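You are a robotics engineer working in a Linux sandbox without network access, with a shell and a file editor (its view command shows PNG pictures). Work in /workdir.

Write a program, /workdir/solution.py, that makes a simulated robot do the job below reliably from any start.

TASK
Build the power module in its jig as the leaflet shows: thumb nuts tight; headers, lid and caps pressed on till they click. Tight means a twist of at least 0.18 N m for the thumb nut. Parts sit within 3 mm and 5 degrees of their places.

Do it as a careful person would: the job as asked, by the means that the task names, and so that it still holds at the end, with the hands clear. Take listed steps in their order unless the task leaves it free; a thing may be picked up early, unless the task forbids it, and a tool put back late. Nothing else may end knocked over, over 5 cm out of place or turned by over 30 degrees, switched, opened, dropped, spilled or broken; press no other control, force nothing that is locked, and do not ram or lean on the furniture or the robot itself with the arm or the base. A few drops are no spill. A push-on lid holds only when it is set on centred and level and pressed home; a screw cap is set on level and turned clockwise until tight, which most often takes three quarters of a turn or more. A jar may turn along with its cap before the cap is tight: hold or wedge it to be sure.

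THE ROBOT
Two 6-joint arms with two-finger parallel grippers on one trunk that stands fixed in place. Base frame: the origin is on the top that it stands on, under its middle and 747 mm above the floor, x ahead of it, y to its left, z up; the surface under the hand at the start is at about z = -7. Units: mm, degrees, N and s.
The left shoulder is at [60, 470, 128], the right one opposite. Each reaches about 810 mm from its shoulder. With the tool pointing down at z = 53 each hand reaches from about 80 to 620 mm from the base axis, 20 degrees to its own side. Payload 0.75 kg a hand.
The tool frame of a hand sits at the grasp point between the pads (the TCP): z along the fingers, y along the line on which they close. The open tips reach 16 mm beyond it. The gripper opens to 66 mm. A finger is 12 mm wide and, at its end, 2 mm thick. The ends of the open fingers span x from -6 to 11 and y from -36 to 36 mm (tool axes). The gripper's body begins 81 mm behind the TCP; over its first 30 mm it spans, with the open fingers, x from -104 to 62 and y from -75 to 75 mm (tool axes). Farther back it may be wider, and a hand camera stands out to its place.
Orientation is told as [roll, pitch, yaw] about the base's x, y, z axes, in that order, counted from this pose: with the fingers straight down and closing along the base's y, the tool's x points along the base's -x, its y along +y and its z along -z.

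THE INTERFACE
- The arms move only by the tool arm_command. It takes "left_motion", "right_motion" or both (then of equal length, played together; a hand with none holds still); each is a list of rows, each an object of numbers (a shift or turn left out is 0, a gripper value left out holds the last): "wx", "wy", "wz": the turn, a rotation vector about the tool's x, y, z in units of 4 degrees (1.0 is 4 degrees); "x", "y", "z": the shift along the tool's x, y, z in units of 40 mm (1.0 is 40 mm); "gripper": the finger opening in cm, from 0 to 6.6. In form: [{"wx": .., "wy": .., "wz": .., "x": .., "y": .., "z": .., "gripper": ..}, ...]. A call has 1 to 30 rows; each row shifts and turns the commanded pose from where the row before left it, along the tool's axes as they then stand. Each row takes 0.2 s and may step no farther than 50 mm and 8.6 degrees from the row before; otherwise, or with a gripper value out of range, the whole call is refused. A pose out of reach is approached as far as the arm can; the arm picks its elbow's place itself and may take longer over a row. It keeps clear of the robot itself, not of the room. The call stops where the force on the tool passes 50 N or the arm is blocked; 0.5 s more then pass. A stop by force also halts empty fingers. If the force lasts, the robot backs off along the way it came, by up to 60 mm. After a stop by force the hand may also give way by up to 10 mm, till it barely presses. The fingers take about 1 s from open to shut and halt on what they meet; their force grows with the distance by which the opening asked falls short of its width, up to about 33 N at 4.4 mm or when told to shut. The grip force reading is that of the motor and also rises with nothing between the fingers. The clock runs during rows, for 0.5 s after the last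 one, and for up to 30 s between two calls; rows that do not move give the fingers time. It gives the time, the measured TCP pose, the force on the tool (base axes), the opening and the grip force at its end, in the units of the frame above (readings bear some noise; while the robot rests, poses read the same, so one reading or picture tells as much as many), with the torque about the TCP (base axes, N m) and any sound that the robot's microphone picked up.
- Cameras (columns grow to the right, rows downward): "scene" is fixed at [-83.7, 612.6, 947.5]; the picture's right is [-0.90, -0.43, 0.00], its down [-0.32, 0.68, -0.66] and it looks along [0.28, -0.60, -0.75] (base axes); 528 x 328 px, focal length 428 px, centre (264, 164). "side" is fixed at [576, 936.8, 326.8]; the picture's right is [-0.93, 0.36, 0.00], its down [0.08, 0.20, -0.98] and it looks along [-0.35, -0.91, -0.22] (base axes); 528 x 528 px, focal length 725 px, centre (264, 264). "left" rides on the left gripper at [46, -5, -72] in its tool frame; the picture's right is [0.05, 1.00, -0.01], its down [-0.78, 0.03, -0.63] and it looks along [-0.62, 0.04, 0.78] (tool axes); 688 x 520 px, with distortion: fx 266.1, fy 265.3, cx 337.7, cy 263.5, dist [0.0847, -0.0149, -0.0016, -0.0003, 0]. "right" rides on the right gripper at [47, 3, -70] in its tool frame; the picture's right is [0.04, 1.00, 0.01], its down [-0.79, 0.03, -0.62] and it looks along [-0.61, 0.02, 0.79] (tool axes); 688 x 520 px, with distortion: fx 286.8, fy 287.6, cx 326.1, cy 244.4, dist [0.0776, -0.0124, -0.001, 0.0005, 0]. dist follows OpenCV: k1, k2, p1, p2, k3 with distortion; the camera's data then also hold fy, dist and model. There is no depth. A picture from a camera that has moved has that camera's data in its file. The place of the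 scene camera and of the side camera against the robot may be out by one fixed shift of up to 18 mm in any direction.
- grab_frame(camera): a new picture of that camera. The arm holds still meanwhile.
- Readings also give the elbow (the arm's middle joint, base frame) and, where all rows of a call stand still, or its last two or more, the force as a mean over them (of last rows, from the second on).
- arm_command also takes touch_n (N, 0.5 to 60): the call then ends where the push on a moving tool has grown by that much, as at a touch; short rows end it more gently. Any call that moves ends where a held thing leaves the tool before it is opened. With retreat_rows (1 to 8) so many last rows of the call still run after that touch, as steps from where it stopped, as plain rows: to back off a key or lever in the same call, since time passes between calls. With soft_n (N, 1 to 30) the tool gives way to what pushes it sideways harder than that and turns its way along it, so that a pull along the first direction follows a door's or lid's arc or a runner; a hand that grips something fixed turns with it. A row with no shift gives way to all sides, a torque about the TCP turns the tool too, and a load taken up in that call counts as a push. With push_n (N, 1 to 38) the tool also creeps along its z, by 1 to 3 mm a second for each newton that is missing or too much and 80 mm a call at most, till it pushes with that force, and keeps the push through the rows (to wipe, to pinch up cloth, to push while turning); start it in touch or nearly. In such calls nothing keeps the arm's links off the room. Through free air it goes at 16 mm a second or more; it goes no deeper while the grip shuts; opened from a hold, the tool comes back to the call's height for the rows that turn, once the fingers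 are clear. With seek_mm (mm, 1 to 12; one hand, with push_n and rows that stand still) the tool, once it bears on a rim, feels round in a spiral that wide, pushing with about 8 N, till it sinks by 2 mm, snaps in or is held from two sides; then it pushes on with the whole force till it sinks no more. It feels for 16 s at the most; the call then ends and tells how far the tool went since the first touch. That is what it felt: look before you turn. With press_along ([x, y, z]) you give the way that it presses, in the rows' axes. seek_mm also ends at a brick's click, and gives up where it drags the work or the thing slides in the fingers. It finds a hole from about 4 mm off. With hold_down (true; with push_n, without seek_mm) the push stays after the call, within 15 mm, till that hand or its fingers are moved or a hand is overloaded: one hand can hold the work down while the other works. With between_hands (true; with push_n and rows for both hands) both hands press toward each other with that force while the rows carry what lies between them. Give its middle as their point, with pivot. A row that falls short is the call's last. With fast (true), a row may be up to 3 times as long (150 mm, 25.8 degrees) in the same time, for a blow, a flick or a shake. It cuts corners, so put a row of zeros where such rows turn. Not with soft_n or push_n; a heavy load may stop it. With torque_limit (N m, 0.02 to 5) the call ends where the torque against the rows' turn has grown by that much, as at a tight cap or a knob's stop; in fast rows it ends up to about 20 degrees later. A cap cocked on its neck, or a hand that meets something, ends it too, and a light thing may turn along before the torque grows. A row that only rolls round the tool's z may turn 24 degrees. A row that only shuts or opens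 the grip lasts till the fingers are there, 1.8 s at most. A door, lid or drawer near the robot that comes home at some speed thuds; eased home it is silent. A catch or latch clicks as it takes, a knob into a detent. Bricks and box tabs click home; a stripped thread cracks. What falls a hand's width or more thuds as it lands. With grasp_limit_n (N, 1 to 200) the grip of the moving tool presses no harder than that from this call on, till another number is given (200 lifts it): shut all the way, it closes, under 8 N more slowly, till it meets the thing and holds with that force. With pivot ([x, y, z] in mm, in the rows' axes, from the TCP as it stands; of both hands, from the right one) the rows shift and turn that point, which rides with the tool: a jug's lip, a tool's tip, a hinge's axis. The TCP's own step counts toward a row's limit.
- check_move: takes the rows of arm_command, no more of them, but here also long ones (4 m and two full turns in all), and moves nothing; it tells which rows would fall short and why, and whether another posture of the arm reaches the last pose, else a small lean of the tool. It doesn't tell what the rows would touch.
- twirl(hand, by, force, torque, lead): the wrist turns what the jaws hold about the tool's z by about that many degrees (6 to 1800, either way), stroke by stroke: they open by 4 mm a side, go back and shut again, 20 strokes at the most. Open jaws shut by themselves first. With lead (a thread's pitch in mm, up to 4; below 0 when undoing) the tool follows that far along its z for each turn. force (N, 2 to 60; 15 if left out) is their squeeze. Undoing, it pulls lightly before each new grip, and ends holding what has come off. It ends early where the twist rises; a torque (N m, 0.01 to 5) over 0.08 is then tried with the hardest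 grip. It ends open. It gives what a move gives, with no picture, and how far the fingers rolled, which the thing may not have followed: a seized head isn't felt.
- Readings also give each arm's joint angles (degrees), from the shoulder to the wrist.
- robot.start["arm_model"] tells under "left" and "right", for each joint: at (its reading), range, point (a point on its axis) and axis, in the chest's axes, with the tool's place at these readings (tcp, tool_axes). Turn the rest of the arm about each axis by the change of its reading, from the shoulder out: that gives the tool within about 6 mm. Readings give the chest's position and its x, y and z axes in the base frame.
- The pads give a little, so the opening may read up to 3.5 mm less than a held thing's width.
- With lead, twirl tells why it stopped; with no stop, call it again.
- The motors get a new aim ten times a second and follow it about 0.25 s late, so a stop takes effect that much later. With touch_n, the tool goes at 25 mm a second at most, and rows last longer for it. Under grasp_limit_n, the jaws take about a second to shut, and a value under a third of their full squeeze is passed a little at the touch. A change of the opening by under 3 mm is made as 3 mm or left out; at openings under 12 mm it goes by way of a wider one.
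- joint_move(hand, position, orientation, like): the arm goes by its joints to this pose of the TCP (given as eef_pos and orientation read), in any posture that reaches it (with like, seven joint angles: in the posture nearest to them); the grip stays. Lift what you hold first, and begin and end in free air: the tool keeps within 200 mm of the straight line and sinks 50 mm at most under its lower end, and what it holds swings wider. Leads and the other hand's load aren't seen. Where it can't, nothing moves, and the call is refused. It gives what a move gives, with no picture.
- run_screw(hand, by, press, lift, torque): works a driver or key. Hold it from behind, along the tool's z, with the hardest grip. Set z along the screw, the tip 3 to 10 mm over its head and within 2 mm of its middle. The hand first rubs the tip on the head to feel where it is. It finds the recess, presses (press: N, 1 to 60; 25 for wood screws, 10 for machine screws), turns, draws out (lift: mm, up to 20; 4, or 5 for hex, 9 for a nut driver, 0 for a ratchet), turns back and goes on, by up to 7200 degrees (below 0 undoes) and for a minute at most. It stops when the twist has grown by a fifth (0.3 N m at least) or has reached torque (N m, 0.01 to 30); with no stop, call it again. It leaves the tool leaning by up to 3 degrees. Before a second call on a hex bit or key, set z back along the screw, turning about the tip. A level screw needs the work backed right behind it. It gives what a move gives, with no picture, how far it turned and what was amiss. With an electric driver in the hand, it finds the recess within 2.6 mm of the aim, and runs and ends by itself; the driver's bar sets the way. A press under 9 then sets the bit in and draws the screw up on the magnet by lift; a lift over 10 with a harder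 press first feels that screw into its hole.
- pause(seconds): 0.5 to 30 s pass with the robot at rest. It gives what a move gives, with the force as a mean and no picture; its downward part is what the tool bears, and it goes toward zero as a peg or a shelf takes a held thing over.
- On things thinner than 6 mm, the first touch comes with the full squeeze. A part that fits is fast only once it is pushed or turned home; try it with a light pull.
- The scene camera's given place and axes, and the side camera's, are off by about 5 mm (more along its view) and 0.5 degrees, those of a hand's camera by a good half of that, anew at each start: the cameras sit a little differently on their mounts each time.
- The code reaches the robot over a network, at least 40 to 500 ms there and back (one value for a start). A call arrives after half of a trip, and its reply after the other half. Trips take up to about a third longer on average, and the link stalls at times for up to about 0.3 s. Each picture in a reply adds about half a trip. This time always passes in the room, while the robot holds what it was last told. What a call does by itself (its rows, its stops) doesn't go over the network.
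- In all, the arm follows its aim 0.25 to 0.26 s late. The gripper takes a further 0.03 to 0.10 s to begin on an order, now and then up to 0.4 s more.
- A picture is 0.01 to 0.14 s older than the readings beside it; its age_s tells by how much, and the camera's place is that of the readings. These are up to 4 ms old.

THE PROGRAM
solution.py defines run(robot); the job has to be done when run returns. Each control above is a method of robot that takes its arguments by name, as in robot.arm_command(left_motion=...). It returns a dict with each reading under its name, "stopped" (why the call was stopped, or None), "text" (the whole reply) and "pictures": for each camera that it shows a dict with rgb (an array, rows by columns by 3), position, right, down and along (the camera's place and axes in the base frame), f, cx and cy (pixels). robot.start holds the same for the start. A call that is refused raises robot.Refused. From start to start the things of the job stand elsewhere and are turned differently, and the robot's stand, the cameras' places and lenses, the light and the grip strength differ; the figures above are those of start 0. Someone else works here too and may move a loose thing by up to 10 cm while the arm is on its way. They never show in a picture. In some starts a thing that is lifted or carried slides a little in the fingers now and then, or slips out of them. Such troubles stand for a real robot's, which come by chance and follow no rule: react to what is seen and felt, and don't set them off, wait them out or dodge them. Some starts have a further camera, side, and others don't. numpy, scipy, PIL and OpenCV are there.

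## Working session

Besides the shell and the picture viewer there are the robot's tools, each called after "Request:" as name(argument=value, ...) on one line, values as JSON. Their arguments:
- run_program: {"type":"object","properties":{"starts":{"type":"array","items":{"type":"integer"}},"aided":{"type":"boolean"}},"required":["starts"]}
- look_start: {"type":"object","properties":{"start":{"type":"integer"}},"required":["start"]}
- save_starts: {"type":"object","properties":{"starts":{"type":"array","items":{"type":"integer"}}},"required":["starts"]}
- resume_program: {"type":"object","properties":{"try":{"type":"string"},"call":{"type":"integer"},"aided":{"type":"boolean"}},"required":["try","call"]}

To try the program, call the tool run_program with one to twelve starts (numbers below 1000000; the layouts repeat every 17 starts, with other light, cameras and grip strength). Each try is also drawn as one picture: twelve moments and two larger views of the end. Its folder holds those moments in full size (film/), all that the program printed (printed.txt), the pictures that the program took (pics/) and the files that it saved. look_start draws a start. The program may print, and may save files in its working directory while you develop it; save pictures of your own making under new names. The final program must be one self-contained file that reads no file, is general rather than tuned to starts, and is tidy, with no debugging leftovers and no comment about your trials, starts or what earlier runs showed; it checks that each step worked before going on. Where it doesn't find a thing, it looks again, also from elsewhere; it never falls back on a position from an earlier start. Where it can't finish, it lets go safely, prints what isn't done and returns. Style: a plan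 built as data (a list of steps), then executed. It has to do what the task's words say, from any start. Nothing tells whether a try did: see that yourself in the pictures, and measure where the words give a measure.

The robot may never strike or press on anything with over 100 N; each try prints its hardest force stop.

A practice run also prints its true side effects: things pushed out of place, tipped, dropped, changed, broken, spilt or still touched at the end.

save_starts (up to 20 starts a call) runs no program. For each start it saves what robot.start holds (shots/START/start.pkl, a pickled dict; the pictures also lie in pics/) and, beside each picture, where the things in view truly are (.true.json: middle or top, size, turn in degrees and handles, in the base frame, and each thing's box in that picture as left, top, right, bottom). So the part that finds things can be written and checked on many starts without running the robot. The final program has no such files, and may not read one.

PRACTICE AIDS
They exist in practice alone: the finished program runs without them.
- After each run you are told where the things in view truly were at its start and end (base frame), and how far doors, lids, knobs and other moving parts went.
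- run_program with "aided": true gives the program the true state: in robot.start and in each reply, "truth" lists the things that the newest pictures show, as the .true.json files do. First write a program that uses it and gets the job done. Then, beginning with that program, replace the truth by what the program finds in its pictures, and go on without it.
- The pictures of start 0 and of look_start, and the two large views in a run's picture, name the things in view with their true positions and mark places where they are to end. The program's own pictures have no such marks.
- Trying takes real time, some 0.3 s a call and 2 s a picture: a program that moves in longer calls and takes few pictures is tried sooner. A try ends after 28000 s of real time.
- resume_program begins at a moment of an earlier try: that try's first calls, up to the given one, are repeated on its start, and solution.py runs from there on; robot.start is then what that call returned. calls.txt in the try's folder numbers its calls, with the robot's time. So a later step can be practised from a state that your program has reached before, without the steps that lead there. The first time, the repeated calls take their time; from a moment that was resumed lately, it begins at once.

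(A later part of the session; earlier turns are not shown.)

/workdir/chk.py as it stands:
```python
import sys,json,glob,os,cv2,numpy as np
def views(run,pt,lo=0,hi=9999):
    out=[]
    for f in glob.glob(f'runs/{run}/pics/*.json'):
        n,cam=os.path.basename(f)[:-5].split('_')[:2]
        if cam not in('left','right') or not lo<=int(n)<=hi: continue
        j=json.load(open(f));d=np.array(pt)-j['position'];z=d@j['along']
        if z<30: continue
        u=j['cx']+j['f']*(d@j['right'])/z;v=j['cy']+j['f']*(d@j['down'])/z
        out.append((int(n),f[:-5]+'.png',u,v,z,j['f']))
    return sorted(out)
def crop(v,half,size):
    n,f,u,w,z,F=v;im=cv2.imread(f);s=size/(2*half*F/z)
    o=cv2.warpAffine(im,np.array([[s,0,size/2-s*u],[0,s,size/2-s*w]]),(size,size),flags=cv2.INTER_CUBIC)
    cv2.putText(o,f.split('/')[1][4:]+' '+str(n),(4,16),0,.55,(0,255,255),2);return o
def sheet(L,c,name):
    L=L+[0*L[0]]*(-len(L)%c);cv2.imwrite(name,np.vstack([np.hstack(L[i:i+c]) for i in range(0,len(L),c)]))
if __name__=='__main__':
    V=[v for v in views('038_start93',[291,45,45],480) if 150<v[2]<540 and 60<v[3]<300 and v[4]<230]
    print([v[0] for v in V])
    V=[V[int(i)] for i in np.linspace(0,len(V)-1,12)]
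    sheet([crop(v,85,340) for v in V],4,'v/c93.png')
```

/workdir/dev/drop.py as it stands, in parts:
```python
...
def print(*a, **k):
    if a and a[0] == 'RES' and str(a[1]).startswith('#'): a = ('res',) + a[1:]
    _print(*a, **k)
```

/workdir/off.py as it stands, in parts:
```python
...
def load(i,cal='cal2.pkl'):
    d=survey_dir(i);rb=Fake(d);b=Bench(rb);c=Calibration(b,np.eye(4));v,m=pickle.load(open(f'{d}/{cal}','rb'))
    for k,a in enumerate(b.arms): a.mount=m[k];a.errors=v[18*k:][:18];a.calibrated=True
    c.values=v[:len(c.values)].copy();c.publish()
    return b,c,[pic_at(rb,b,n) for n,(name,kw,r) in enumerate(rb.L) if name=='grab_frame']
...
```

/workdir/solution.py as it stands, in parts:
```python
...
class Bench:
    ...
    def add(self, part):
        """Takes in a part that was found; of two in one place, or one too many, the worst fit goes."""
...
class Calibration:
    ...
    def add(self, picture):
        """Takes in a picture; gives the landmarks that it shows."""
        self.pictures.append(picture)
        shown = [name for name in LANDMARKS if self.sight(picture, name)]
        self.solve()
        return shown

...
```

View /workdir/v/c93.png

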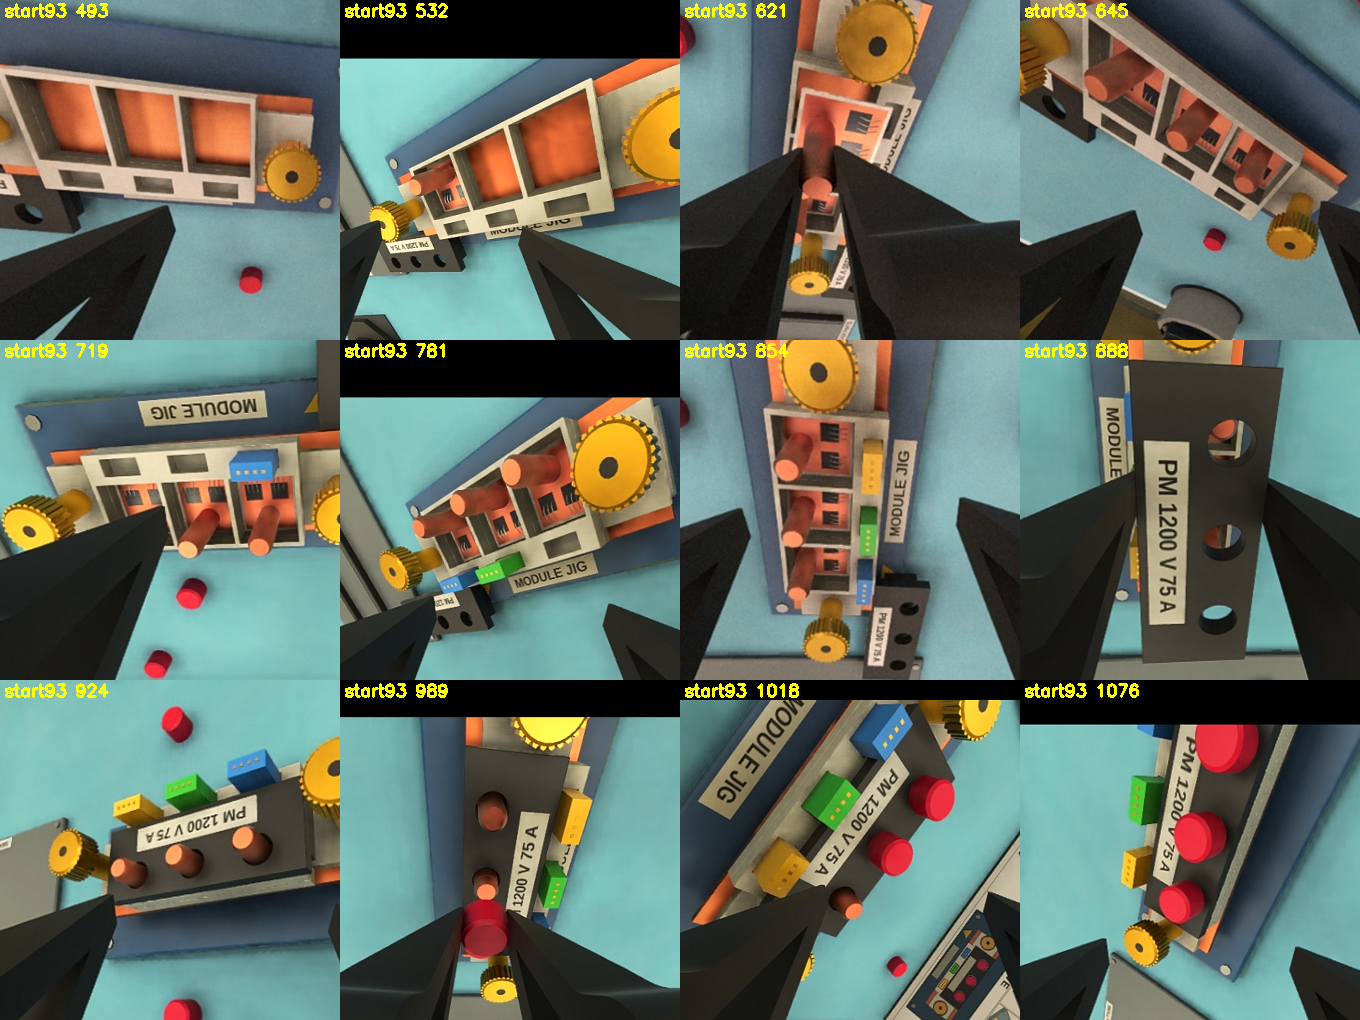

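```bash
cd /workdir && cat > chk2.py <<'E'
from chk import *
# plate(x,y,z,turn), housing, substrates, nuts, headers, lid, caps
D={78:([286,54,22,-99],[286,54,31],[[297,84,41],[292,53,41],[286,21,41]],[[296,120,45],[276,-12,45]],[[272,88,43],[267,57,43],[262,25,43]],[291,53,39],[[304,83,54],[299,52,54],[294,20,54]]),
80:([306,-16,20,-80],[306,-16,30],[[306,18,40],[312,-15,40],[319,-48,40]],[[294,54,45],[318,-86,45]],[[280,14,43],[286,-19,43],[292,-53,43]],[312,-15,38],[[314,20,55],[320,-13,55],[326,-46,55]]),
82:([297,88,26,-98],[297,88,36],[[308,121,46],[303,88,46],[299,54,46]],[[307,159,51],[287,18,51]],[[282,125,49],[277,91,49],[272,57,49]],[303,87,44],[[316,120,61],[311,87,61],[307,53,61]]),
86:([229,-15,19,-87],[229,-16,29],[[235,19,40],[236,-16,40],[238,-50,40]],[[226,56,45],[232,-87,45]],[[207,17,42],[209,-17,42],[211,-51,42]],[235,-16,38],[[242,19,54],[244,-15,54],[246,-50,54]]),
87:([248,37,24,-77],[248,37,34],[[246,72,45],[254,38,45],[262,5,45]],[[232,107,50],[264,-33,50]],[[220,66,47],[228,33,47],[236,-1,47]],[254,38,43],[[254,73,59],[262,40,59],[270,6,59]]),
88:([256,-13,21,-88],[256,-12,31],[[262,22,41],[263,-12,41],[264,-46,41]],[[254,57,46],[257,-83,46]],[[235,21,44],[236,-13,44],[237,-46,44]],[262,-12,40],[[270,22,56],[271,-12,56],[271,-46,56]]),
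89:([207,17,24,-77],[207,16,34],[[206,49,44],[213,18,44],[221,-14,44]],[[192,82,48],[223,-50,48]],[[181,43,46],[189,12,46],[196,-20,46]],[213,17,42],[[213,51,58],[221,19,58],[228,-12,58]]),
90:([269,-14,25,-75],[269,-14,34],[[267,20,45],[275,-12,45],[284,-45,45]],[[251,55,50],[287,-82,50]],[[241,14,47],[250,-19,47],[258,-52,47]],[275,-13,43],[[274,22,59],[283,-10,59],[292,-43,59]]),
91:([277,16,18,-86],[277,16,27],[[281,48,37],[284,17,37],[286,-16,37]],[[272,83,42],[282,-51,42]],[[256,46,40],[258,14,40],[261,-18,40]],[283,16,35],[[289,48,51],[291,17,51],[293,-15,51]]),
92:([282,67,20,-83],[282,67,30],[[285,100,40],[288,68,40],[292,35,40]],[[274,135,44],[290,0,44]],[[259,97,42],[263,65,42],[267,33,42]],[288,68,38],[[292,101,54],[296,69,54],[300,36,54]]),
93:([289,62,25,-97],[289,62,35],[[300,94,45],[295,60,45]],[[298,132,50],[280,-8,50]],[[273,98,48],[269,64,48],[265,31,48]],[295,61,43],[[308,93,60],[303,59,60],[299,27,60]]),
94:([274,24,17,-83],[274,24,27],[[277,57,37],[280,25,37],[284,-8,37]],[[266,92,41],[282,-44,41]],[[251,54,39],[255,22,39],[259,-11,39]],[280,25,35],[[284,58,51],[288,26,51],[292,-7,51]])}
import sol
P=sol.PITCH;S=sol.STUD_X
L=[]
for s,(pl,ho,su,nu,he,li,ca) in D.items():
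    sc=np.linalg.norm(np.subtract(*nu))/2/S;a=np.radians(pl[3]);R=np.array([[np.cos(a),-np.sin(a),0],[np.sin(a),np.cos(a),0],[0,0,1]])
    loc=lambda p:(np.array(p,float).reshape(-1,3)-pl[:3])@R
    row=[]
    for nm,p,nom in(('housing',ho,[[0,0]]),('sub',su,[[k*P,6.5] for k in(-1,0,1)]),('nut',nu,[[-S,0],[S,0]]),('hdr',he,[[k*P,-20.4] for k in(-1,0,1)]),('lid',li,[[0,6.2]]),('cap',ca,[[k*P,14.7] for k in(-1,0,1)])):
        q=loc(p);row.append('%s %.1f z%s'%(nm,np.linalg.norm(q[:,:2]-sc*np.array(nom)[:len(q)],axis=1).max(),'/'.join('%.0f'%z for z in sorted(set(q[:,2]/sc)))))
    print(s,'%.3f'%sc,' | '.join(row))
    run=f'038_start{s}'
    V=[v for v in views(run,li) if 150<v[2]<540 and 60<v[3]<300 and v[4]<260];L.append(crop(V[-1],95,230))
    # leaflet picture: the last early one that looks about level-ish toward the stand
    C=[]
    for f in glob.glob(f'runs/{run}/pics/*.json'):
        n,cam=os.path.basename(f)[:-5].split('_')[:2];j=json.load(open(f))
        if cam in('left','right') and int(n)<130: C.append((j['position'][0]+200*j['along'][0]+300*j['along'][2],f))
    im=cv2.imread(max(C)[1][:-5]+'.png');L.append(cv2.resize(im[:400,100:600],(230,230),interpolation=cv2.INTER_AREA))
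sheet(L,6,'v/c38.png')
E
python3 chk2.py
```

```text
78 0.927 housing 0.0 z10 | sub 1.1 z20 | nut 0.4 z25 | hdr 0.6 z23 | lid 0.7 z18 | cap 0.7 z35
80 0.986 housing 0.0 z10 | sub 0.9 z20 | nut 0.3 z25 | hdr 0.5 z23 | lid 0.1 z18 | cap 1.0 z35
82 0.989 housing 0.0 z10 | sub 1.0 z20 | nut 0.5 z25 | hdr 0.5 z23 | lid 0.2 z18 | cap 1.1 z35
86 0.994 housing 1.0 z10 | sub 1.5 z21 | nut 0.9 z26 | hdr 1.2 z23 | lid 1.3 z19 | cap 1.6 z35
87 0.997 housing 0.0 z10 | sub 0.6 z21 | nut 0.2 z26 | hdr 0.6 z23 | lid 0.4 z19 | cap 1.0 z35
88 0.972 housing 1.0 z10 | sub 1.5 z21 | nut 1.4 z26 | hdr 1.3 z24 | lid 0.8 z20 | cap 1.3 z36
89 0.942 housing 1.0 z11 | sub 1.1 z21 | nut 1.2 z25 | hdr 1.3 z23 | lid 1.3 z19 | cap 1.2 z36
90 0.984 housing 0.0 z9 | sub 0.7 z20 | nut 0.7 z25 | hdr 0.4 z22 | lid 0.6 z18 | cap 0.6 z35
91 0.933 housing 0.0 z10 | sub 1.1 z20 | nut 0.3 z26 | hdr 0.9 z24 | lid 0.5 z18 | cap 1.2 z35
92 0.944 housing 0.0 z11 | sub 0.9 z21 | nut 0.6 z25 | hdr 0.7 z23 | lid 0.3 z19 | cap 0.4 z36
93 0.980 housing 0.0 z10 | sub 1.3 z20 | nut 0.4 z26 | hdr 0.5 z23 | lid 0.3 z18 | cap 1.3 z36
94 0.951 housing 0.0 z11 | sub 0.9 z21 | nut 0.3 z25 | hdr 0.4 z23 | lid 0.3 z19 | cap 0.3 z36
```

View /workdir/v/c38.png

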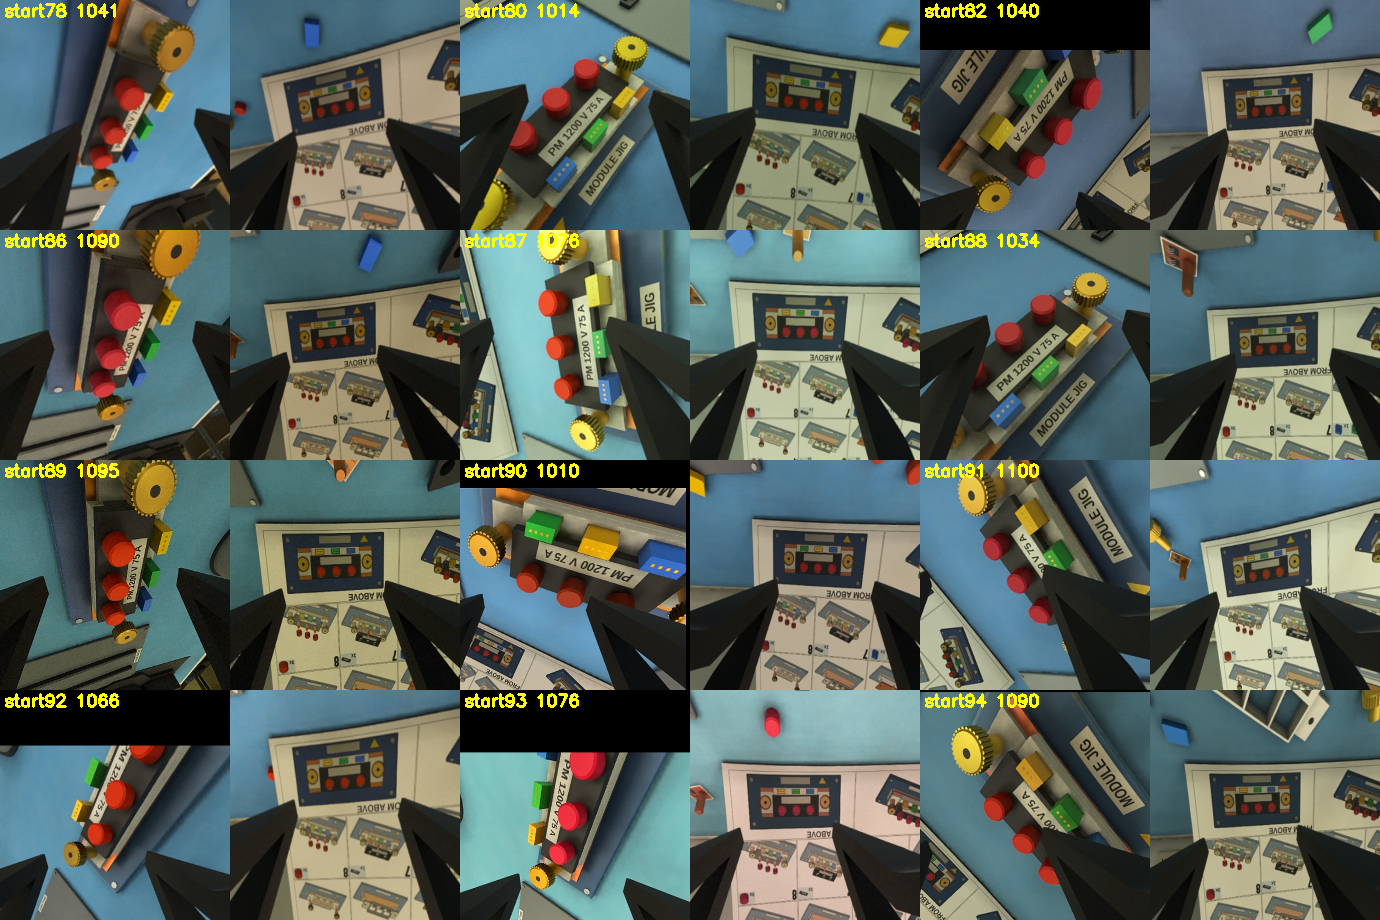

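Request:
run_program(starts=[96,100,101,102,115,4711,28190,123456,250007,523417,668201,987654], aided=false)

```text
start 96: the program ran to its end; ended at 1668 s after 1052 calls; force stops 0; side effects: none; picture: runs/039_start96/film.png
truly, at the start (base frame, mm): copper base plate middle [84.0, 260.0, 10.0], turned -68.0 degrees; module housing middle [21.0, 187.0, 5.0], turned 126.0 degrees; chip substrate middle [328.0, -45.0, 12.0], turned 4.0 degrees; chip substrate middle [141.0, -131.0, 12.0], turned -119.0 degrees; chip substrate middle [389.0, -210.0, 18.0], turned -76.0 degrees; thumb nut middle [69.0, -183.0, 7.0], turned 17.0 degrees; thumb nut middle [308.0, 131.0, 7.0], turned 29.0 degrees; blue signal header middle [141.0, -262.0, -2.0], turned 44.0 degrees; yellow signal header middle [330.0, -343.0, 3.0], turned -133.0 degrees; green signal header middle [99.0, -268.0, -2.0], turned -5.0 degrees; module lid middle [324.0, 22.0, 2.0], turned 18.0 degrees; terminal cap middle [354.0, -94.0, 1.0], turned 21.0 degrees; terminal cap middle [311.0, -124.0, 1.0], turned 46.0 degrees; terminal cap middle [387.0, -49.0, 1.0], turned 13.0 degrees; leaflet middle [500.0, 50.0, 127.0], turned -79.0 degrees
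truly, at the end (base frame, mm): copper base plate middle [183.0, 6.0, 20.0], turned -77.0 degrees; module housing middle [184.0, 6.0, 29.0], turned -77.0 degrees; chip substrate middle [183.0, 40.0, 39.0], turned -77.0 degrees; chip substrate middle [190.0, 8.0, 39.0], turned -77.0 degrees; chip substrate middle [197.0, -25.0, 39.0], turned -77.0 degrees; thumb nut middle [198.0, -61.0, 44.0], turned 38.0 degrees; thumb nut middle [168.0, 72.0, 44.0], turned -131.0 degrees; blue signal header middle [158.0, 34.0, 42.0], turned -77.0 degrees; yellow signal header middle [165.0, 2.0, 42.0], turned -76.0 degrees; green signal header middle [172.0, -30.0, 42.0], turned 103.0 degrees; module lid middle [189.0, 7.0, 38.0], turned -77.0 degrees; terminal cap middle [197.0, 10.0, 54.0], turned -82.0 degrees; terminal cap middle [190.0, 42.0, 54.0], turned 63.0 degrees; terminal cap middle [204.0, -23.0, 54.0], turned -72.0 degrees
set in the housing: the housing does not sit right
The power module is built.

start 100: the program ran to its end; ended at 1465 s after 1037 calls; force stops 0; side effects: none; picture: runs/039_start100/film.png
truly, at the start (base frame, mm): copper base plate middle [176.0, 232.0, 15.0], turned -64.0 degrees; module housing middle [254.0, 337.0, 13.0], turned 5.0 degrees; chip substrate middle [397.0, -458.0, 18.0], turned -171.0 degrees; chip substrate middle [316.0, -303.0, 24.0], turned -141.0 degrees; chip substrate middle [395.0, -417.0, 20.0], turned -167.0 degrees; thumb nut middle [93.0, -135.0, 13.0], turned 155.0 degrees; thumb nut middle [399.0, -134.0, 13.0], turned -19.0 degrees; blue signal header middle [336.0, 15.0, 3.0], turned -68.0 degrees; green signal header middle [491.0, -341.0, 3.0], turned 13.0 degrees; yellow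 signal header middle [344.0, -141.0, 3.0], turned 159.0 degrees; module lid middle [272.0, 71.0, 12.0], turned 9.0 degrees; terminal cap middle [161.0, -181.0, 7.0], turned -67.0 degrees; terminal cap middle [377.0, -74.0, 7.0], turned -105.0 degrees; terminal cap middle [201.0, -171.0, 7.0], turned -16.0 degrees; leaflet middle [549.0, -23.0, 132.0], turned -88.0 degrees
truly, at the end (base frame, mm): copper base plate middle [254.0, -39.0, 26.0], turned -82.0 degrees; module housing middle [253.0, -40.0, 36.0], turned -82.0 degrees; chip substrate middle [265.0, -73.0, 46.0], turned -82.0 degrees; chip substrate middle [255.0, -6.0, 46.0], turned -82.0 degrees; chip substrate middle [260.0, -39.0, 46.0], turned -82.0 degrees; thumb nut middle [243.0, 31.0, 51.0], turned 47.0 degrees; thumb nut middle [264.0, -110.0, 51.0], turned 55.0 degrees; blue signal header middle [229.0, -9.0, 49.0], turned -81.0 degrees; green signal header middle [234.0, -43.0, 49.0], turned -83.0 degrees; yellow signal header middle [239.0, -76.0, 49.0], turned 98.0 degrees; module lid middle [260.0, -39.0, 44.0], turned -81.0 degrees; terminal cap middle [273.0, -71.0, 61.0], turned -152.0 degrees; terminal cap middle [263.0, -4.0, 61.0], turned -94.0 degrees; terminal cap middle [268.0, -38.0, 61.0], turned -165.0 degrees
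set in the lid: the lid has swung round in the fingers
The power module is built.

start 101: the program ran to its end; ended at 1872 s after 1066 calls; force stops 0; side effects: none; picture: runs/039_start101/film.png
truly, at the start (base frame, mm): copper base plate middle [211.0, 394.0, 7.0], turned -74.0 degrees; module housing middle [469.0, 453.0, 2.0], turned 63.0 degrees; chip substrate middle [403.0, 71.0, 8.0], turned -45.0 degrees; chip substrate middle [550.0, -283.0, 8.0], turned -173.0 degrees; chip substrate middle [119.0, -129.0, 8.0], turned 173.0 degrees; thumb nut middle [322.0, -183.0, 9.0], turned -166.0 degrees; thumb nut middle [205.0, -304.0, 3.0], turned -79.0 degrees; blue signal header middle [372.0, -62.0, 0.0], turned 179.0 degrees; green signal header middle [539.0, -116.0, -5.0], turned 79.0 degrees; yellow signal header middle [364.0, 130.0, -5.0], turned 20.0 degrees; module lid middle [56.0, 153.0, -2.0], turned 69.0 degrees; terminal cap middle [165.0, 23.0, -2.0], turned 90.0 degrees; terminal cap middle [352.0, -122.0, 3.0], turned 135.0 degrees; terminal cap middle [285.0, -27.0, -2.0], turned 99.0 degrees; leaflet middle [599.0, 138.0, 124.0], turned -83.0 degrees
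truly, at the end (base frame, mm): copper base plate middle [283.0, 108.0, 16.0], turned 96.0 degrees; module housing middle [283.0, 107.0, 25.0], turned -83.0 degrees; chip substrate middle [286.0, 139.0, 35.0], turned -83.0 degrees; chip substrate middle [293.0, 76.0, 35.0], turned -83.0 degrees; chip substrate middle [289.0, 107.0, 35.0], turned -83.0 degrees; thumb nut middle [276.0, 174.0, 40.0], turned 13.0 degrees; thumb nut middle [291.0, 41.0, 40.0], turned 38.0 degrees; blue signal header middle [261.0, 137.0, 37.0], turned 97.0 degrees; green signal header middle [265.0, 105.0, 37.0], turned 98.0 degrees; yellow signal header middle [268.0, 73.0, 37.0], turned -83.0 degrees; module lid middle [289.0, 108.0, 33.0], turned -82.0 degrees; terminal cap middle [297.0, 108.0, 49.0], turned -55.0 degrees; terminal cap middle [301.0, 77.0, 49.0], turned 137.0 degrees; terminal cap middle [293.0, 140.0, 49.0], turned 73.0 degrees; leaflet middle [599.0, 138.0, 124.0], turned -83.0 degrees
set in the plate: the left arm stopped: stopped in row 5 (left hand): the held thing left the tool; the commanded pose is now the measured one
set in the plate: the left arm stopped: stopped in row 5 (left hand): the held thing left the tool; the commanded pose is now the measured one
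set in the substrate: the substrate is not where it was
The power module is built.

start 102: the program ran to its end; ended at 1609 s after 1081 calls; force stops 0; side effects: none; picture: runs/039_start102/film.png
truly, at the start (base frame, mm): copper base plate middle [313.0, 196.0, 8.0], turned -92.0 degrees; module housing middle [198.0, 227.0, 7.0], turned 133.0 degrees; chip substrate middle [437.0, -349.0, 10.0], turned 180.0 degrees; chip substrate middle [300.0, -266.0, 16.0], turned -151.0 degrees; chip substrate middle [195.0, -455.0, 13.0], turned -128.0 degrees; thumb nut middle [427.0, -470.0, 5.0], turned -18.0 degrees; thumb nut middle [387.0, -217.0, 5.0], turned -141.0 degrees; blue signal header middle [40.0, -145.0, -4.0], turned 38.0 degrees; green signal header middle [306.0, -328.0, 2.0], turned 152.0 degrees; yellow signal header middle [0.0, -193.0, -4.0], turned 30.0 degrees; module lid middle [448.0, 82.0, 4.0], turned -96.0 degrees; terminal cap middle [59.0, -305.0, -1.0], turned -160.0 degrees; terminal cap middle [163.0, -97.0, -1.0], turned -75.0 degrees; terminal cap middle [75.0, -53.0, -1.0], turned -23.0 degrees; leaflet middle [573.0, -106.0, 125.0], turned -102.0 degrees
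truly, at the end (base frame, mm): copper base plate middle [253.0, -71.0, 18.0], turned 75.0 degrees; module housing middle [254.0, -71.0, 28.0], turned -104.0 degrees; chip substrate middle [260.0, -73.0, 38.0], turned -104.0 degrees; chip substrate middle [268.0, -41.0, 38.0], turned -104.0 degrees; chip substrate middle [252.0, -105.0, 38.0], turned -104.0 degrees; thumb nut middle [237.0, -137.0, 42.0], turned -112.0 degrees; thumb nut middle [271.0, -5.0, 42.0], turned -76.0 degrees; blue signal header middle [243.0, -35.0, 40.0], turned -104.0 degrees; green signal header middle [235.0, -67.0, 40.0], turned -104.0 degrees; yellow signal header middle [227.0, -98.0, 40.0], turned -104.0 degrees; module lid middle [259.0, -73.0, 36.0], turned -104.0 degrees; terminal cap middle [259.0, -107.0, 52.0], turned -165.0 degrees; terminal cap middle [276.0, -43.0, 52.0], turned -84.0 degrees; terminal cap middle [267.0, -75.0, 52.0], turned -125.0 degrees
set in the blue header: the blue header is not where it was
The power module is built.

start 115: the program ran to its end; ended at 1792 s after 1096 calls; force stops 0; side effects: none; picture: runs/039_start115/film.png
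truly, at the start (base frame, mm): copper base plate middle [247.0, 354.0, 11.0], turned -101.0 degrees; module housing middle [332.0, 164.0, 6.0], turned -102.0 degrees; chip substrate middle [198.0, -124.0, 19.0], turned -35.0 degrees; chip substrate middle [271.0, -316.0, 16.0], turned -70.0 degrees; chip substrate middle [54.0, -162.0, 13.0], turned 85.0 degrees; thumb nut middle [404.0, 19.0, 8.0], turned -108.0 degrees; thumb nut middle [217.0, -213.0, 14.0], turned -57.0 degrees; blue signal header middle [370.0, -287.0, 5.0], turned -47.0 degrees; green signal header middle [340.0, -166.0, 5.0], turned 73.0 degrees; yellow signal header middle [347.0, -92.0, 5.0], turned 152.0 degrees; module lid middle [402.0, 419.0, 7.0], turned 71.0 degrees; terminal cap middle [162.0, -159.0, 8.0], turned 176.0 degrees; terminal cap middle [440.0, -181.0, 2.0], turned -119.0 degrees; terminal cap middle [106.0, -110.0, 2.0], turned 5.0 degrees; leaflet middle [572.0, 56.0, 128.0], turned -90.0 degrees
truly, at the end (base frame, mm): copper base plate middle [241.0, 80.0, 22.0], turned -93.0 degrees; module housing middle [241.0, 80.0, 32.0], turned -93.0 degrees; chip substrate middle [249.0, 113.0, 42.0], turned -93.0 degrees; chip substrate middle [248.0, 80.0, 42.0], turned -93.0 degrees; thumb nut middle [245.0, 152.0, 47.0], turned 87.0 degrees; thumb nut middle [237.0, 9.0, 47.0], turned -6.0 degrees; blue signal header middle [223.0, 115.0, 45.0], turned 87.0 degrees; green signal header middle [221.0, 81.0, 45.0], turned -93.0 degrees; yellow signal header middle [219.0, 46.0, 45.0], turned -92.0 degrees; module lid middle [247.0, 79.0, 40.0], turned -93.0 degrees; terminal cap middle [256.0, 79.0, 57.0], turned -84.0 degrees; terminal cap middle [254.0, 45.0,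 57.0], turned -55.0 degrees; terminal cap middle [257.0, 113.0, 57.0], turned 51.0 degrees
set in the yellow header: the yellow header is not where it was
The power module is built.

start 4711: the program ran to its end; ended at 1810 s after 1028 calls; force stops 0; side effects: none; picture: runs/039_start4711/film.png
truly, at the start (base frame, mm): copper base plate middle [204.0, 302.0, 13.0], turned -59.0 degrees; module housing middle [325.0, 399.0, 16.0], turned 126.0 degrees; chip substrate middle [414.0, -22.0, 16.0], turned -87.0 degrees; chip substrate middle [547.0, -179.0, 16.0], turned 105.0 degrees; chip substrate middle [465.0, -180.0, 22.0], turned -23.0 degrees; thumb nut middle [326.0, -198.0, 17.0], turned -81.0 degrees; thumb nut middle [169.0, -34.0, 11.0], turned -98.0 degrees; blue signal header middle [444.0, -84.0, 6.0], turned 31.0 degrees; green signal header middle [170.0, 42.0, 1.0], turned 96.0 degrees; yellow signal header middle [557.0, -254.0, 1.0], turned 0.0 degrees; module lid middle [367.0, 114.0, 5.0], turned 57.0 degrees; terminal cap middle [358.0, 24.0, 5.0], turned -130.0 degrees; terminal cap middle [149.0, -230.0, 5.0], turned 113.0 degrees; terminal cap middle [475.0, -330.0, 5.0], turned 106.0 degrees; leaflet middle [551.0, 116.0, 130.0], turned -78.0 degrees
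truly, at the end (base frame, mm): copper base plate middle [248.0, 37.0, 24.0], turned -77.0 degrees; module housing middle [248.0, 38.0, 34.0], turned -77.0 degrees; chip substrate middle [246.0, 72.0, 45.0], turned -77.0 degrees; chip substrate middle [262.0, 6.0, 45.0], turned -77.0 degrees; chip substrate middle [254.0, 39.0, 45.0], turned -77.0 degrees; thumb nut middle [264.0, -33.0, 50.0], turned -12.0 degrees; thumb nut middle [232.0, 107.0, 50.0], turned -122.0 degrees; blue signal header middle [220.0, 67.0, 47.0], turned -78.0 degrees; green signal header middle [228.0, 33.0, 47.0], turned -76.0 degrees; yellow signal header middle [236.0, 0.0, 47.0], turned -77.0 degrees; module lid middle [254.0, 39.0, 43.0], turned -77.0 degrees; terminal cap middle [254.0, 74.0, 59.0], turned -174.0 degrees; terminal cap middle [262.0, 41.0, 59.0], turned 2.0 degrees; terminal cap middle [270.0, 8.0, 59.0], turned -61.0 degrees; leaflet middle [551.0, 116.0, 130.0], turned -78.0 degrees
set in the nut: the fingers missed the nut
set in the nut: the nut is not where it was
The power module is built.

start 28190: the program ran to its end; ended at 1572 s after 1004 calls; force stops 0; side effects: none; picture: runs/039_start28190/film.png
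truly, at the start (base frame, mm): copper base plate middle [102.0, 271.0, 15.0], turned -87.0 degrees; module housing middle [229.0, 348.0, 19.0], turned -170.0 degrees; chip substrate middle [339.0, -22.0, 16.0], turned 151.0 degrees; chip substrate middle [517.0, -250.0, 16.0], turned 173.0 degrees; chip substrate middle [346.0, -332.0, 22.0], turned 9.0 degrees; thumb nut middle [85.0, -280.0, 12.0], turned 73.0 degrees; thumb nut middle [313.0, -432.0, 12.0], turned -101.0 degrees; blue signal header middle [120.0, -63.0, 3.0], turned -102.0 degrees; green signal header middle [54.0, -152.0, 3.0], turned -108.0 degrees; yellow signal header middle [196.0, -177.0, 8.0], turned -148.0 degrees; module lid middle [287.0, 81.0, 11.0], turned -154.0 degrees; terminal cap middle [465.0, -267.0, 6.0], turned 157.0 degrees; terminal cap middle [326.0, -142.0, 12.0], turned -61.0 degrees; terminal cap middle [468.0, -209.0, 6.0], turned 134.0 degrees; leaflet middle [482.0, 98.0, 132.0], turned -79.0 degrees
truly, at the end (base frame, mm): copper base plate middle [208.0, 16.0, 24.0], turned -77.0 degrees; module housing middle [207.0, 16.0, 34.0], turned -77.0 degrees; chip substrate middle [206.0, 49.0, 44.0], turned -77.0 degrees; chip substrate middle [221.0, -14.0, 44.0], turned -77.0 degrees; chip substrate middle [213.0, 18.0, 44.0], turned -77.0 degrees; thumb nut middle [192.0, 82.0, 48.0], turned -89.0 degrees; thumb nut middle [223.0, -50.0, 48.0], turned -105.0 degrees; blue signal header middle [181.0, 43.0, 46.0], turned 103.0 degrees; green signal header middle [189.0, 12.0, 46.0], turned 103.0 degrees; yellow signal header middle [196.0, -20.0, 46.0], turned 103.0 degrees; module lid middle [213.0, 17.0, 42.0], turned -76.0 degrees; terminal cap middle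 [228.0, -12.0, 58.0], turned -85.0 degrees; terminal cap middle [213.0, 51.0, 58.0], turned -25.0 degrees; terminal cap middle [221.0, 20.0, 58.0], turned -63.0 degrees; leaflet middle [482.0, 98.0, 132.0], turned -79.0 degrees
The power module is built.

start 123456: the program ran to its end; ended at 1845 s after 1098 calls; force stops 0; side effects: none; picture: runs/039_start123456/film.png
truly, at the start (base frame, mm): copper base plate middle [204.0, 302.0, 13.0], turned -59.0 degrees; module housing middle [325.0, 399.0, 16.0], turned 126.0 degrees; chip substrate middle [414.0, -22.0, 16.0], turned -87.0 degrees; chip substrate middle [547.0, -179.0, 16.0], turned 105.0 degrees; chip substrate middle [465.0, -180.0, 22.0], turned -23.0 degrees; thumb nut middle [326.0, -198.0, 17.0], turned -81.0 degrees; thumb nut middle [169.0, -34.0, 11.0], turned -98.0 degrees; blue signal header middle [444.0, -84.0, 6.0], turned 31.0 degrees; green signal header middle [170.0, 42.0, 1.0], turned 96.0 degrees; yellow signal header middle [557.0, -254.0, 1.0], turned 0.0 degrees; module lid middle [367.0, 114.0, 5.0], turned 57.0 degrees; terminal cap middle [358.0, 24.0, 5.0], turned -130.0 degrees; terminal cap middle [149.0, -230.0, 5.0], turned 113.0 degrees; terminal cap middle [475.0, -330.0, 5.0], turned 106.0 degrees; leaflet middle [551.0, 116.0, 130.0], turned -78.0 degrees
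truly, at the end (base frame, mm): copper base plate middle [248.0, 37.0, 24.0], turned -77.0 degrees; module housing middle [248.0, 38.0, 34.0], turned -77.0 degrees; chip substrate middle [247.0, 73.0, 45.0], turned -77.0 degrees; chip substrate middle [263.0, 6.0, 45.0], turned -77.0 degrees; chip substrate middle [255.0, 39.0, 45.0], turned -77.0 degrees; thumb nut middle [264.0, -33.0, 50.0], turned -7.0 degrees; thumb nut middle [232.0, 107.0, 50.0], turned 7.0 degrees; blue signal header middle [221.0, 66.0, 47.0], turned -76.0 degrees; green signal header middle [229.0, 33.0, 47.0], turned -77.0 degrees; yellow signal header middle [236.0, -1.0, 47.0], turned -77.0 degrees; module lid middle [254.0, 39.0, 43.0], turned -77.0 degrees; terminal cap middle [255.0, 75.0, 59.0], turned -172.0 degrees; terminal cap middle [263.0, 41.0, 59.0], turned 102.0 degrees; terminal cap middle [270.0, 8.0, 59.0], turned 32.0 degrees; leaflet middle [551.0, 116.0, 130.0], turned -78.0 degrees
set in the housing: the housing does not sit right
The power module is built.

start 250007: the program ran to its end; ended at 1405 s after 982 calls; force stops 0; side effects: none; picture: runs/039_start250007/film.png
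truly, at the start (base frame, mm): copper base plate middle [153.0, 259.0, 14.0], turned -79.0 degrees; module housing middle [266.0, 357.0, 12.0], turned 10.0 degrees; chip substrate middle [446.0, -242.0, 22.0], turned -97.0 degrees; chip substrate middle [213.0, -151.0, 16.0], turned -168.0 degrees; chip substrate middle [456.0, -385.0, 16.0], turned 132.0 degrees; thumb nut middle [311.0, -292.0, 17.0], turned 18.0 degrees; thumb nut middle [357.0, -449.0, 11.0], turned 97.0 degrees; blue signal header middle [182.0, -405.0, 2.0], turned 121.0 degrees; yellow signal header middle [500.0, -218.0, 7.0], turned 67.0 degrees; green signal header middle [221.0, -90.0, 2.0], turned 21.0 degrees; module lid middle [269.0, 125.0, 5.0], turned -165.0 degrees; terminal cap middle [365.0, -8.0, 5.0], turned 79.0 degrees; terminal cap middle [433.0, 38.0, 5.0], turned 34.0 degrees; terminal cap middle [426.0, -11.0, 5.0], turned 50.0 degrees; leaflet middle [588.0, 68.0, 131.0], turned -79.0 degrees
truly, at the end (base frame, mm): copper base plate middle [268.0, -14.0, 25.0], turned -75.0 degrees; module housing middle [269.0, -14.0, 34.0], turned -75.0 degrees; chip substrate middle [275.0, -12.0, 45.0], turned -75.0 degrees; chip substrate middle [267.0, 21.0, 45.0], turned -75.0 degrees; chip substrate middle [284.0, -45.0, 45.0], turned -75.0 degrees; thumb nut middle [251.0, 55.0, 50.0], turned -71.0 degrees; thumb nut middle [287.0, -82.0, 50.0], turned -152.0 degrees; blue signal header middle [241.0, 14.0, 47.0], turned 106.0 degrees; yellow signal header middle [249.0, -19.0, 47.0], turned -75.0 degrees; green signal header middle [258.0, -52.0, 47.0], turned 105.0 degrees; module lid middle [274.0, -12.0, 43.0], turned -76.0 degrees; terminal cap middle [274.0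, 23.0, 59.0], turned 164.0 degrees; terminal cap middle [291.0, -43.0, 59.0], turned -11.0 degrees; terminal cap middle [283.0, -10.0, 59.0], turned 55.0 degrees
The power module is built.

start 523417: the program ran to its end; ended at 1465 s after 992 calls; force stops 0; side effects: none; picture: runs/039_start523417/film.png
truly, at the start (base frame, mm): copper base plate middle [102.0, 271.0, 15.0], turned -87.0 degrees; module housing middle [229.0, 348.0, 19.0], turned -170.0 degrees; chip substrate middle [339.0, -22.0, 16.0], turned 151.0 degrees; chip substrate middle [517.0, -250.0, 16.0], turned 173.0 degrees; chip substrate middle [346.0, -331.0, 22.0], turned 9.0 degrees; thumb nut middle [85.0, -280.0, 12.0], turned 73.0 degrees; thumb nut middle [313.0, -432.0, 12.0], turned -101.0 degrees; blue signal header middle [120.0, -63.0, 3.0], turned -102.0 degrees; green signal header middle [54.0, -152.0, 3.0], turned -108.0 degrees; yellow signal header middle [196.0, -177.0, 8.0], turned -148.0 degrees; module lid middle [287.0, 81.0, 11.0], turned -154.0 degrees; terminal cap middle [465.0, -267.0, 6.0], turned 157.0 degrees; terminal cap middle [326.0, -142.0, 12.0], turned -61.0 degrees; terminal cap middle [468.0, -209.0, 6.0], turned 134.0 degrees; leaflet middle [482.0, 98.0, 132.0], turned -79.0 degrees
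truly, at the end (base frame, mm): copper base plate middle [207.0, 16.0, 24.0], turned -77.0 degrees; module housing middle [207.0, 16.0, 34.0], turned -77.0 degrees; chip substrate middle [206.0, 49.0, 44.0], turned -77.0 degrees; chip substrate middle [221.0, -15.0, 44.0], turned -77.0 degrees; chip substrate middle [214.0, 17.0, 44.0], turned -77.0 degrees; thumb nut middle [192.0, 82.0, 48.0], turned -63.0 degrees; thumb nut middle [223.0, -50.0, 48.0], turned -106.0 degrees; blue signal header middle [181.0, 43.0, 46.0], turned 103.0 degrees; green signal header middle [189.0, 11.0, 46.0], turned 104.0 degrees; yellow signal header middle [196.0, -20.0, 46.0], turned 104.0 degrees; module lid middle [213.0, 17.0, 42.0], turned -78.0 degrees; terminal cap middle [228.0, -13.0, 58.0], turned 69.0 degrees; terminal cap middle [214.0, 51.0, 58.0], turned -50.0 degrees; terminal cap middle [221.0, 19.0, 58.0], turned -175.0 degrees; leaflet middle [482.0, 98.0, 132.0], turned -79.0 degrees
The power module is built.

start 668201: the program ran to its end; ended at 1723 s after 1066 calls; force stops 0; side effects: none; picture: runs/039_start668201/film.png
truly, at the start (base frame, mm): copper base plate middle [211.0, 394.0, 7.0], turned -74.0 degrees; module housing middle [469.0, 453.0, 2.0], turned 64.0 degrees; chip substrate middle [403.0, 71.0, 8.0], turned -45.0 degrees; chip substrate middle [550.0, -283.0, 8.0], turned -173.0 degrees; chip substrate middle [119.0, -129.0, 8.0], turned 173.0 degrees; thumb nut middle [322.0, -183.0, 9.0], turned -166.0 degrees; thumb nut middle [205.0, -304.0, 3.0], turned -79.0 degrees; blue signal header middle [372.0, -62.0, 0.0], turned 179.0 degrees; green signal header middle [539.0, -116.0, -5.0], turned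 79.0 degrees; yellow signal header middle [364.0, 130.0, -5.0], turned 20.0 degrees; module lid middle [56.0, 153.0, -2.0], turned 69.0 degrees; terminal cap middle [165.0, 23.0, -2.0], turned 90.0 degrees; terminal cap middle [352.0, -122.0, 3.0], turned 135.0 degrees; terminal cap middle [285.0, -27.0, -2.0], turned 99.0 degrees; leaflet middle [599.0, 138.0, 124.0], turned -83.0 degrees
truly, at the end (base frame, mm): copper base plate middle [283.0, 107.0, 16.0], turned 97.0 degrees; module housing middle [284.0, 107.0, 25.0], turned -83.0 degrees; chip substrate middle [286.0, 139.0, 35.0], turned -84.0 degrees; chip substrate middle [294.0, 76.0, 35.0], turned -83.0 degrees; chip substrate middle [289.0, 107.0, 35.0], turned -83.0 degrees; thumb nut middle [276.0, 174.0, 40.0], turned 18.0 degrees; thumb nut middle [291.0, 41.0, 40.0], turned 57.0 degrees; blue signal header middle [261.0, 137.0, 37.0], turned 97.0 degrees; green signal header middle [265.0, 105.0, 37.0], turned 97.0 degrees; yellow signal header middle [268.0, 73.0, 37.0], turned -83.0 degrees; module lid middle [289.0, 108.0, 33.0], turned -84.0 degrees; terminal cap middle [297.0, 108.0, 49.0], turned 131.0 degrees; terminal cap middle [301.0, 76.0, 49.0], turned 152.0 degrees; terminal cap middle [293.0, 140.0, 49.0], turned 68.0 degrees; leaflet middle [599.0, 138.0, 124.0], turned -83.0 degrees
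The power module is built.

start 987654: the program ran to its end; ended at 1569 s after 954 calls; force stops 0; side effects: none; picture: runs/039_start987654/film.png
truly, at the start (base frame, mm): copper base plate middle [153.0, 259.0, 14.0], turned -79.0 degrees; module housing middle [266.0, 357.0, 12.0], turned 10.0 degrees; chip substrate middle [446.0, -242.0, 22.0], turned -97.0 degrees; chip substrate middle [213.0, -151.0, 16.0], turned -168.0 degrees; chip substrate middle [456.0, -385.0, 16.0], turned 132.0 degrees; thumb nut middle [311.0, -292.0, 17.0], turned 18.0 degrees; thumb nut middle [357.0, -449.0, 11.0], turned 97.0 degrees; blue signal header middle [182.0, -405.0, 2.0], turned 121.0 degrees; yellow signal header middle [500.0, -218.0, 7.0], turned 67.0 degrees; green signal header middle [221.0, -90.0, 2.0], turned 21.0 degrees; module lid middle [269.0, 125.0, 5.0], turned -165.0 degrees; terminal cap middle [365.0, -8.0, 5.0], turned 79.0 degrees; terminal cap middle [433.0, 38.0, 5.0], turned 34.0 degrees; terminal cap middle [426.0, -11.0, 5.0], turned 50.0 degrees; leaflet middle [588.0, 68.0, 131.0], turned -79.0 degrees
truly, at the end (base frame, mm): copper base plate middle [269.0, -14.0, 25.0], turned -75.0 degrees; module housing middle [269.0, -14.0, 34.0], turned -76.0 degrees; chip substrate middle [276.0, -12.0, 45.0], turned -76.0 degrees; chip substrate middle [267.0, 20.0, 45.0], turned -75.0 degrees; chip substrate middle [284.0, -46.0, 45.0], turned -76.0 degrees; thumb nut middle [251.0, 55.0, 50.0], turned -50.0 degrees; thumb nut middle [287.0, -82.0, 50.0], turned -71.0 degrees; blue signal header middle [241.0, 14.0, 47.0], turned 106.0 degrees; yellow signal header middle [250.0, -19.0, 47.0], turned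 -78.0 degrees; green signal header middle [258.0, -52.0, 47.0], turned 104.0 degrees; module lid middle [275.0, -13.0, 43.0], turned -76.0 degrees; terminal cap middle [275.0, 22.0, 59.0], turned 17.0 degrees; terminal cap middle [292.0, -44.0, 59.0], turned -25.0 degrees; terminal cap middle [283.0, -10.0, 59.0], turned 44.0 degrees
The power module is built.
```

```bash
cd /workdir; grep -n "'plate'" src/50_models.py; cat > chk3.py <<'E'
from chk import *
ok=lambda V,z=260:[v for v in V if 150<v[2]<540 and 60<v[3]<300 and v[4]<z]
M={96:[189,7,38],100:[260,-39,44],101:[289,108,33],102:[259,-73,36],115:[247,79,40],4711:[254,39,43],28190:[213,17,42],123456:[254,39,43],250007:[274,-12,43],523417:[213,17,42],668201:[289,108,33],987654:[275,-13,43]}
L=[]
for s,li in M.items():
    run=f'039_start{s}';L.append(crop(ok(views(run,li))[-1],95,230));C=[]
    for f in glob.glob(f'runs/{run}/pics/*.json'):
        n,cam=os.path.basename(f)[:-5].split('_')[:2];j=json.load(open(f))
        if cam in('left','right') and int(n)<130: C.append((j['position'][0]+200*j['along'][0]+300*j['along'][2],f))
    im=cv2.imread(max(C)[1][:-5]+'.png');L.append(cv2.resize(im[40:340,160:500],(230,230),interpolation=cv2.INTER_AREA))
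sheet(L,6,'v/c39.png')
V=ok(views('039_start115',M[115],560,900),230);L=[crop(V[int(i)],85,340) for i in np.linspace(0,len(V)-1,4)]
for s in(101,102):
    V=ok(views(f'039_start{s}',np.add(M[s],[-6,0,-16]),110,260));L+=[crop(V[int(i)],105,340) for i in np.linspace(0,min(len(V)-1,7),4)]
sheet(L,4,'v/c39b.png')
E
python3 chk3.py; md5sum solution.py runs/038_start78/solution.py runs/039_start96/solution.py
```

```text
37:    'plate': ([Solid(box(164, 53.8), 0, 4, 'top side')], stud_holes(4), 4),
63:    'plate': Kind('plate', 'warm', (0, 50), 1, 2, [UPRIGHT]),
55b539da7e5036a19315858357d01841  solution.py
55b539da7e5036a19315858357d01841  runs/038_start78/solution.py
55b539da7e5036a19315858357d01841  runs/039_start96/solution.py
```

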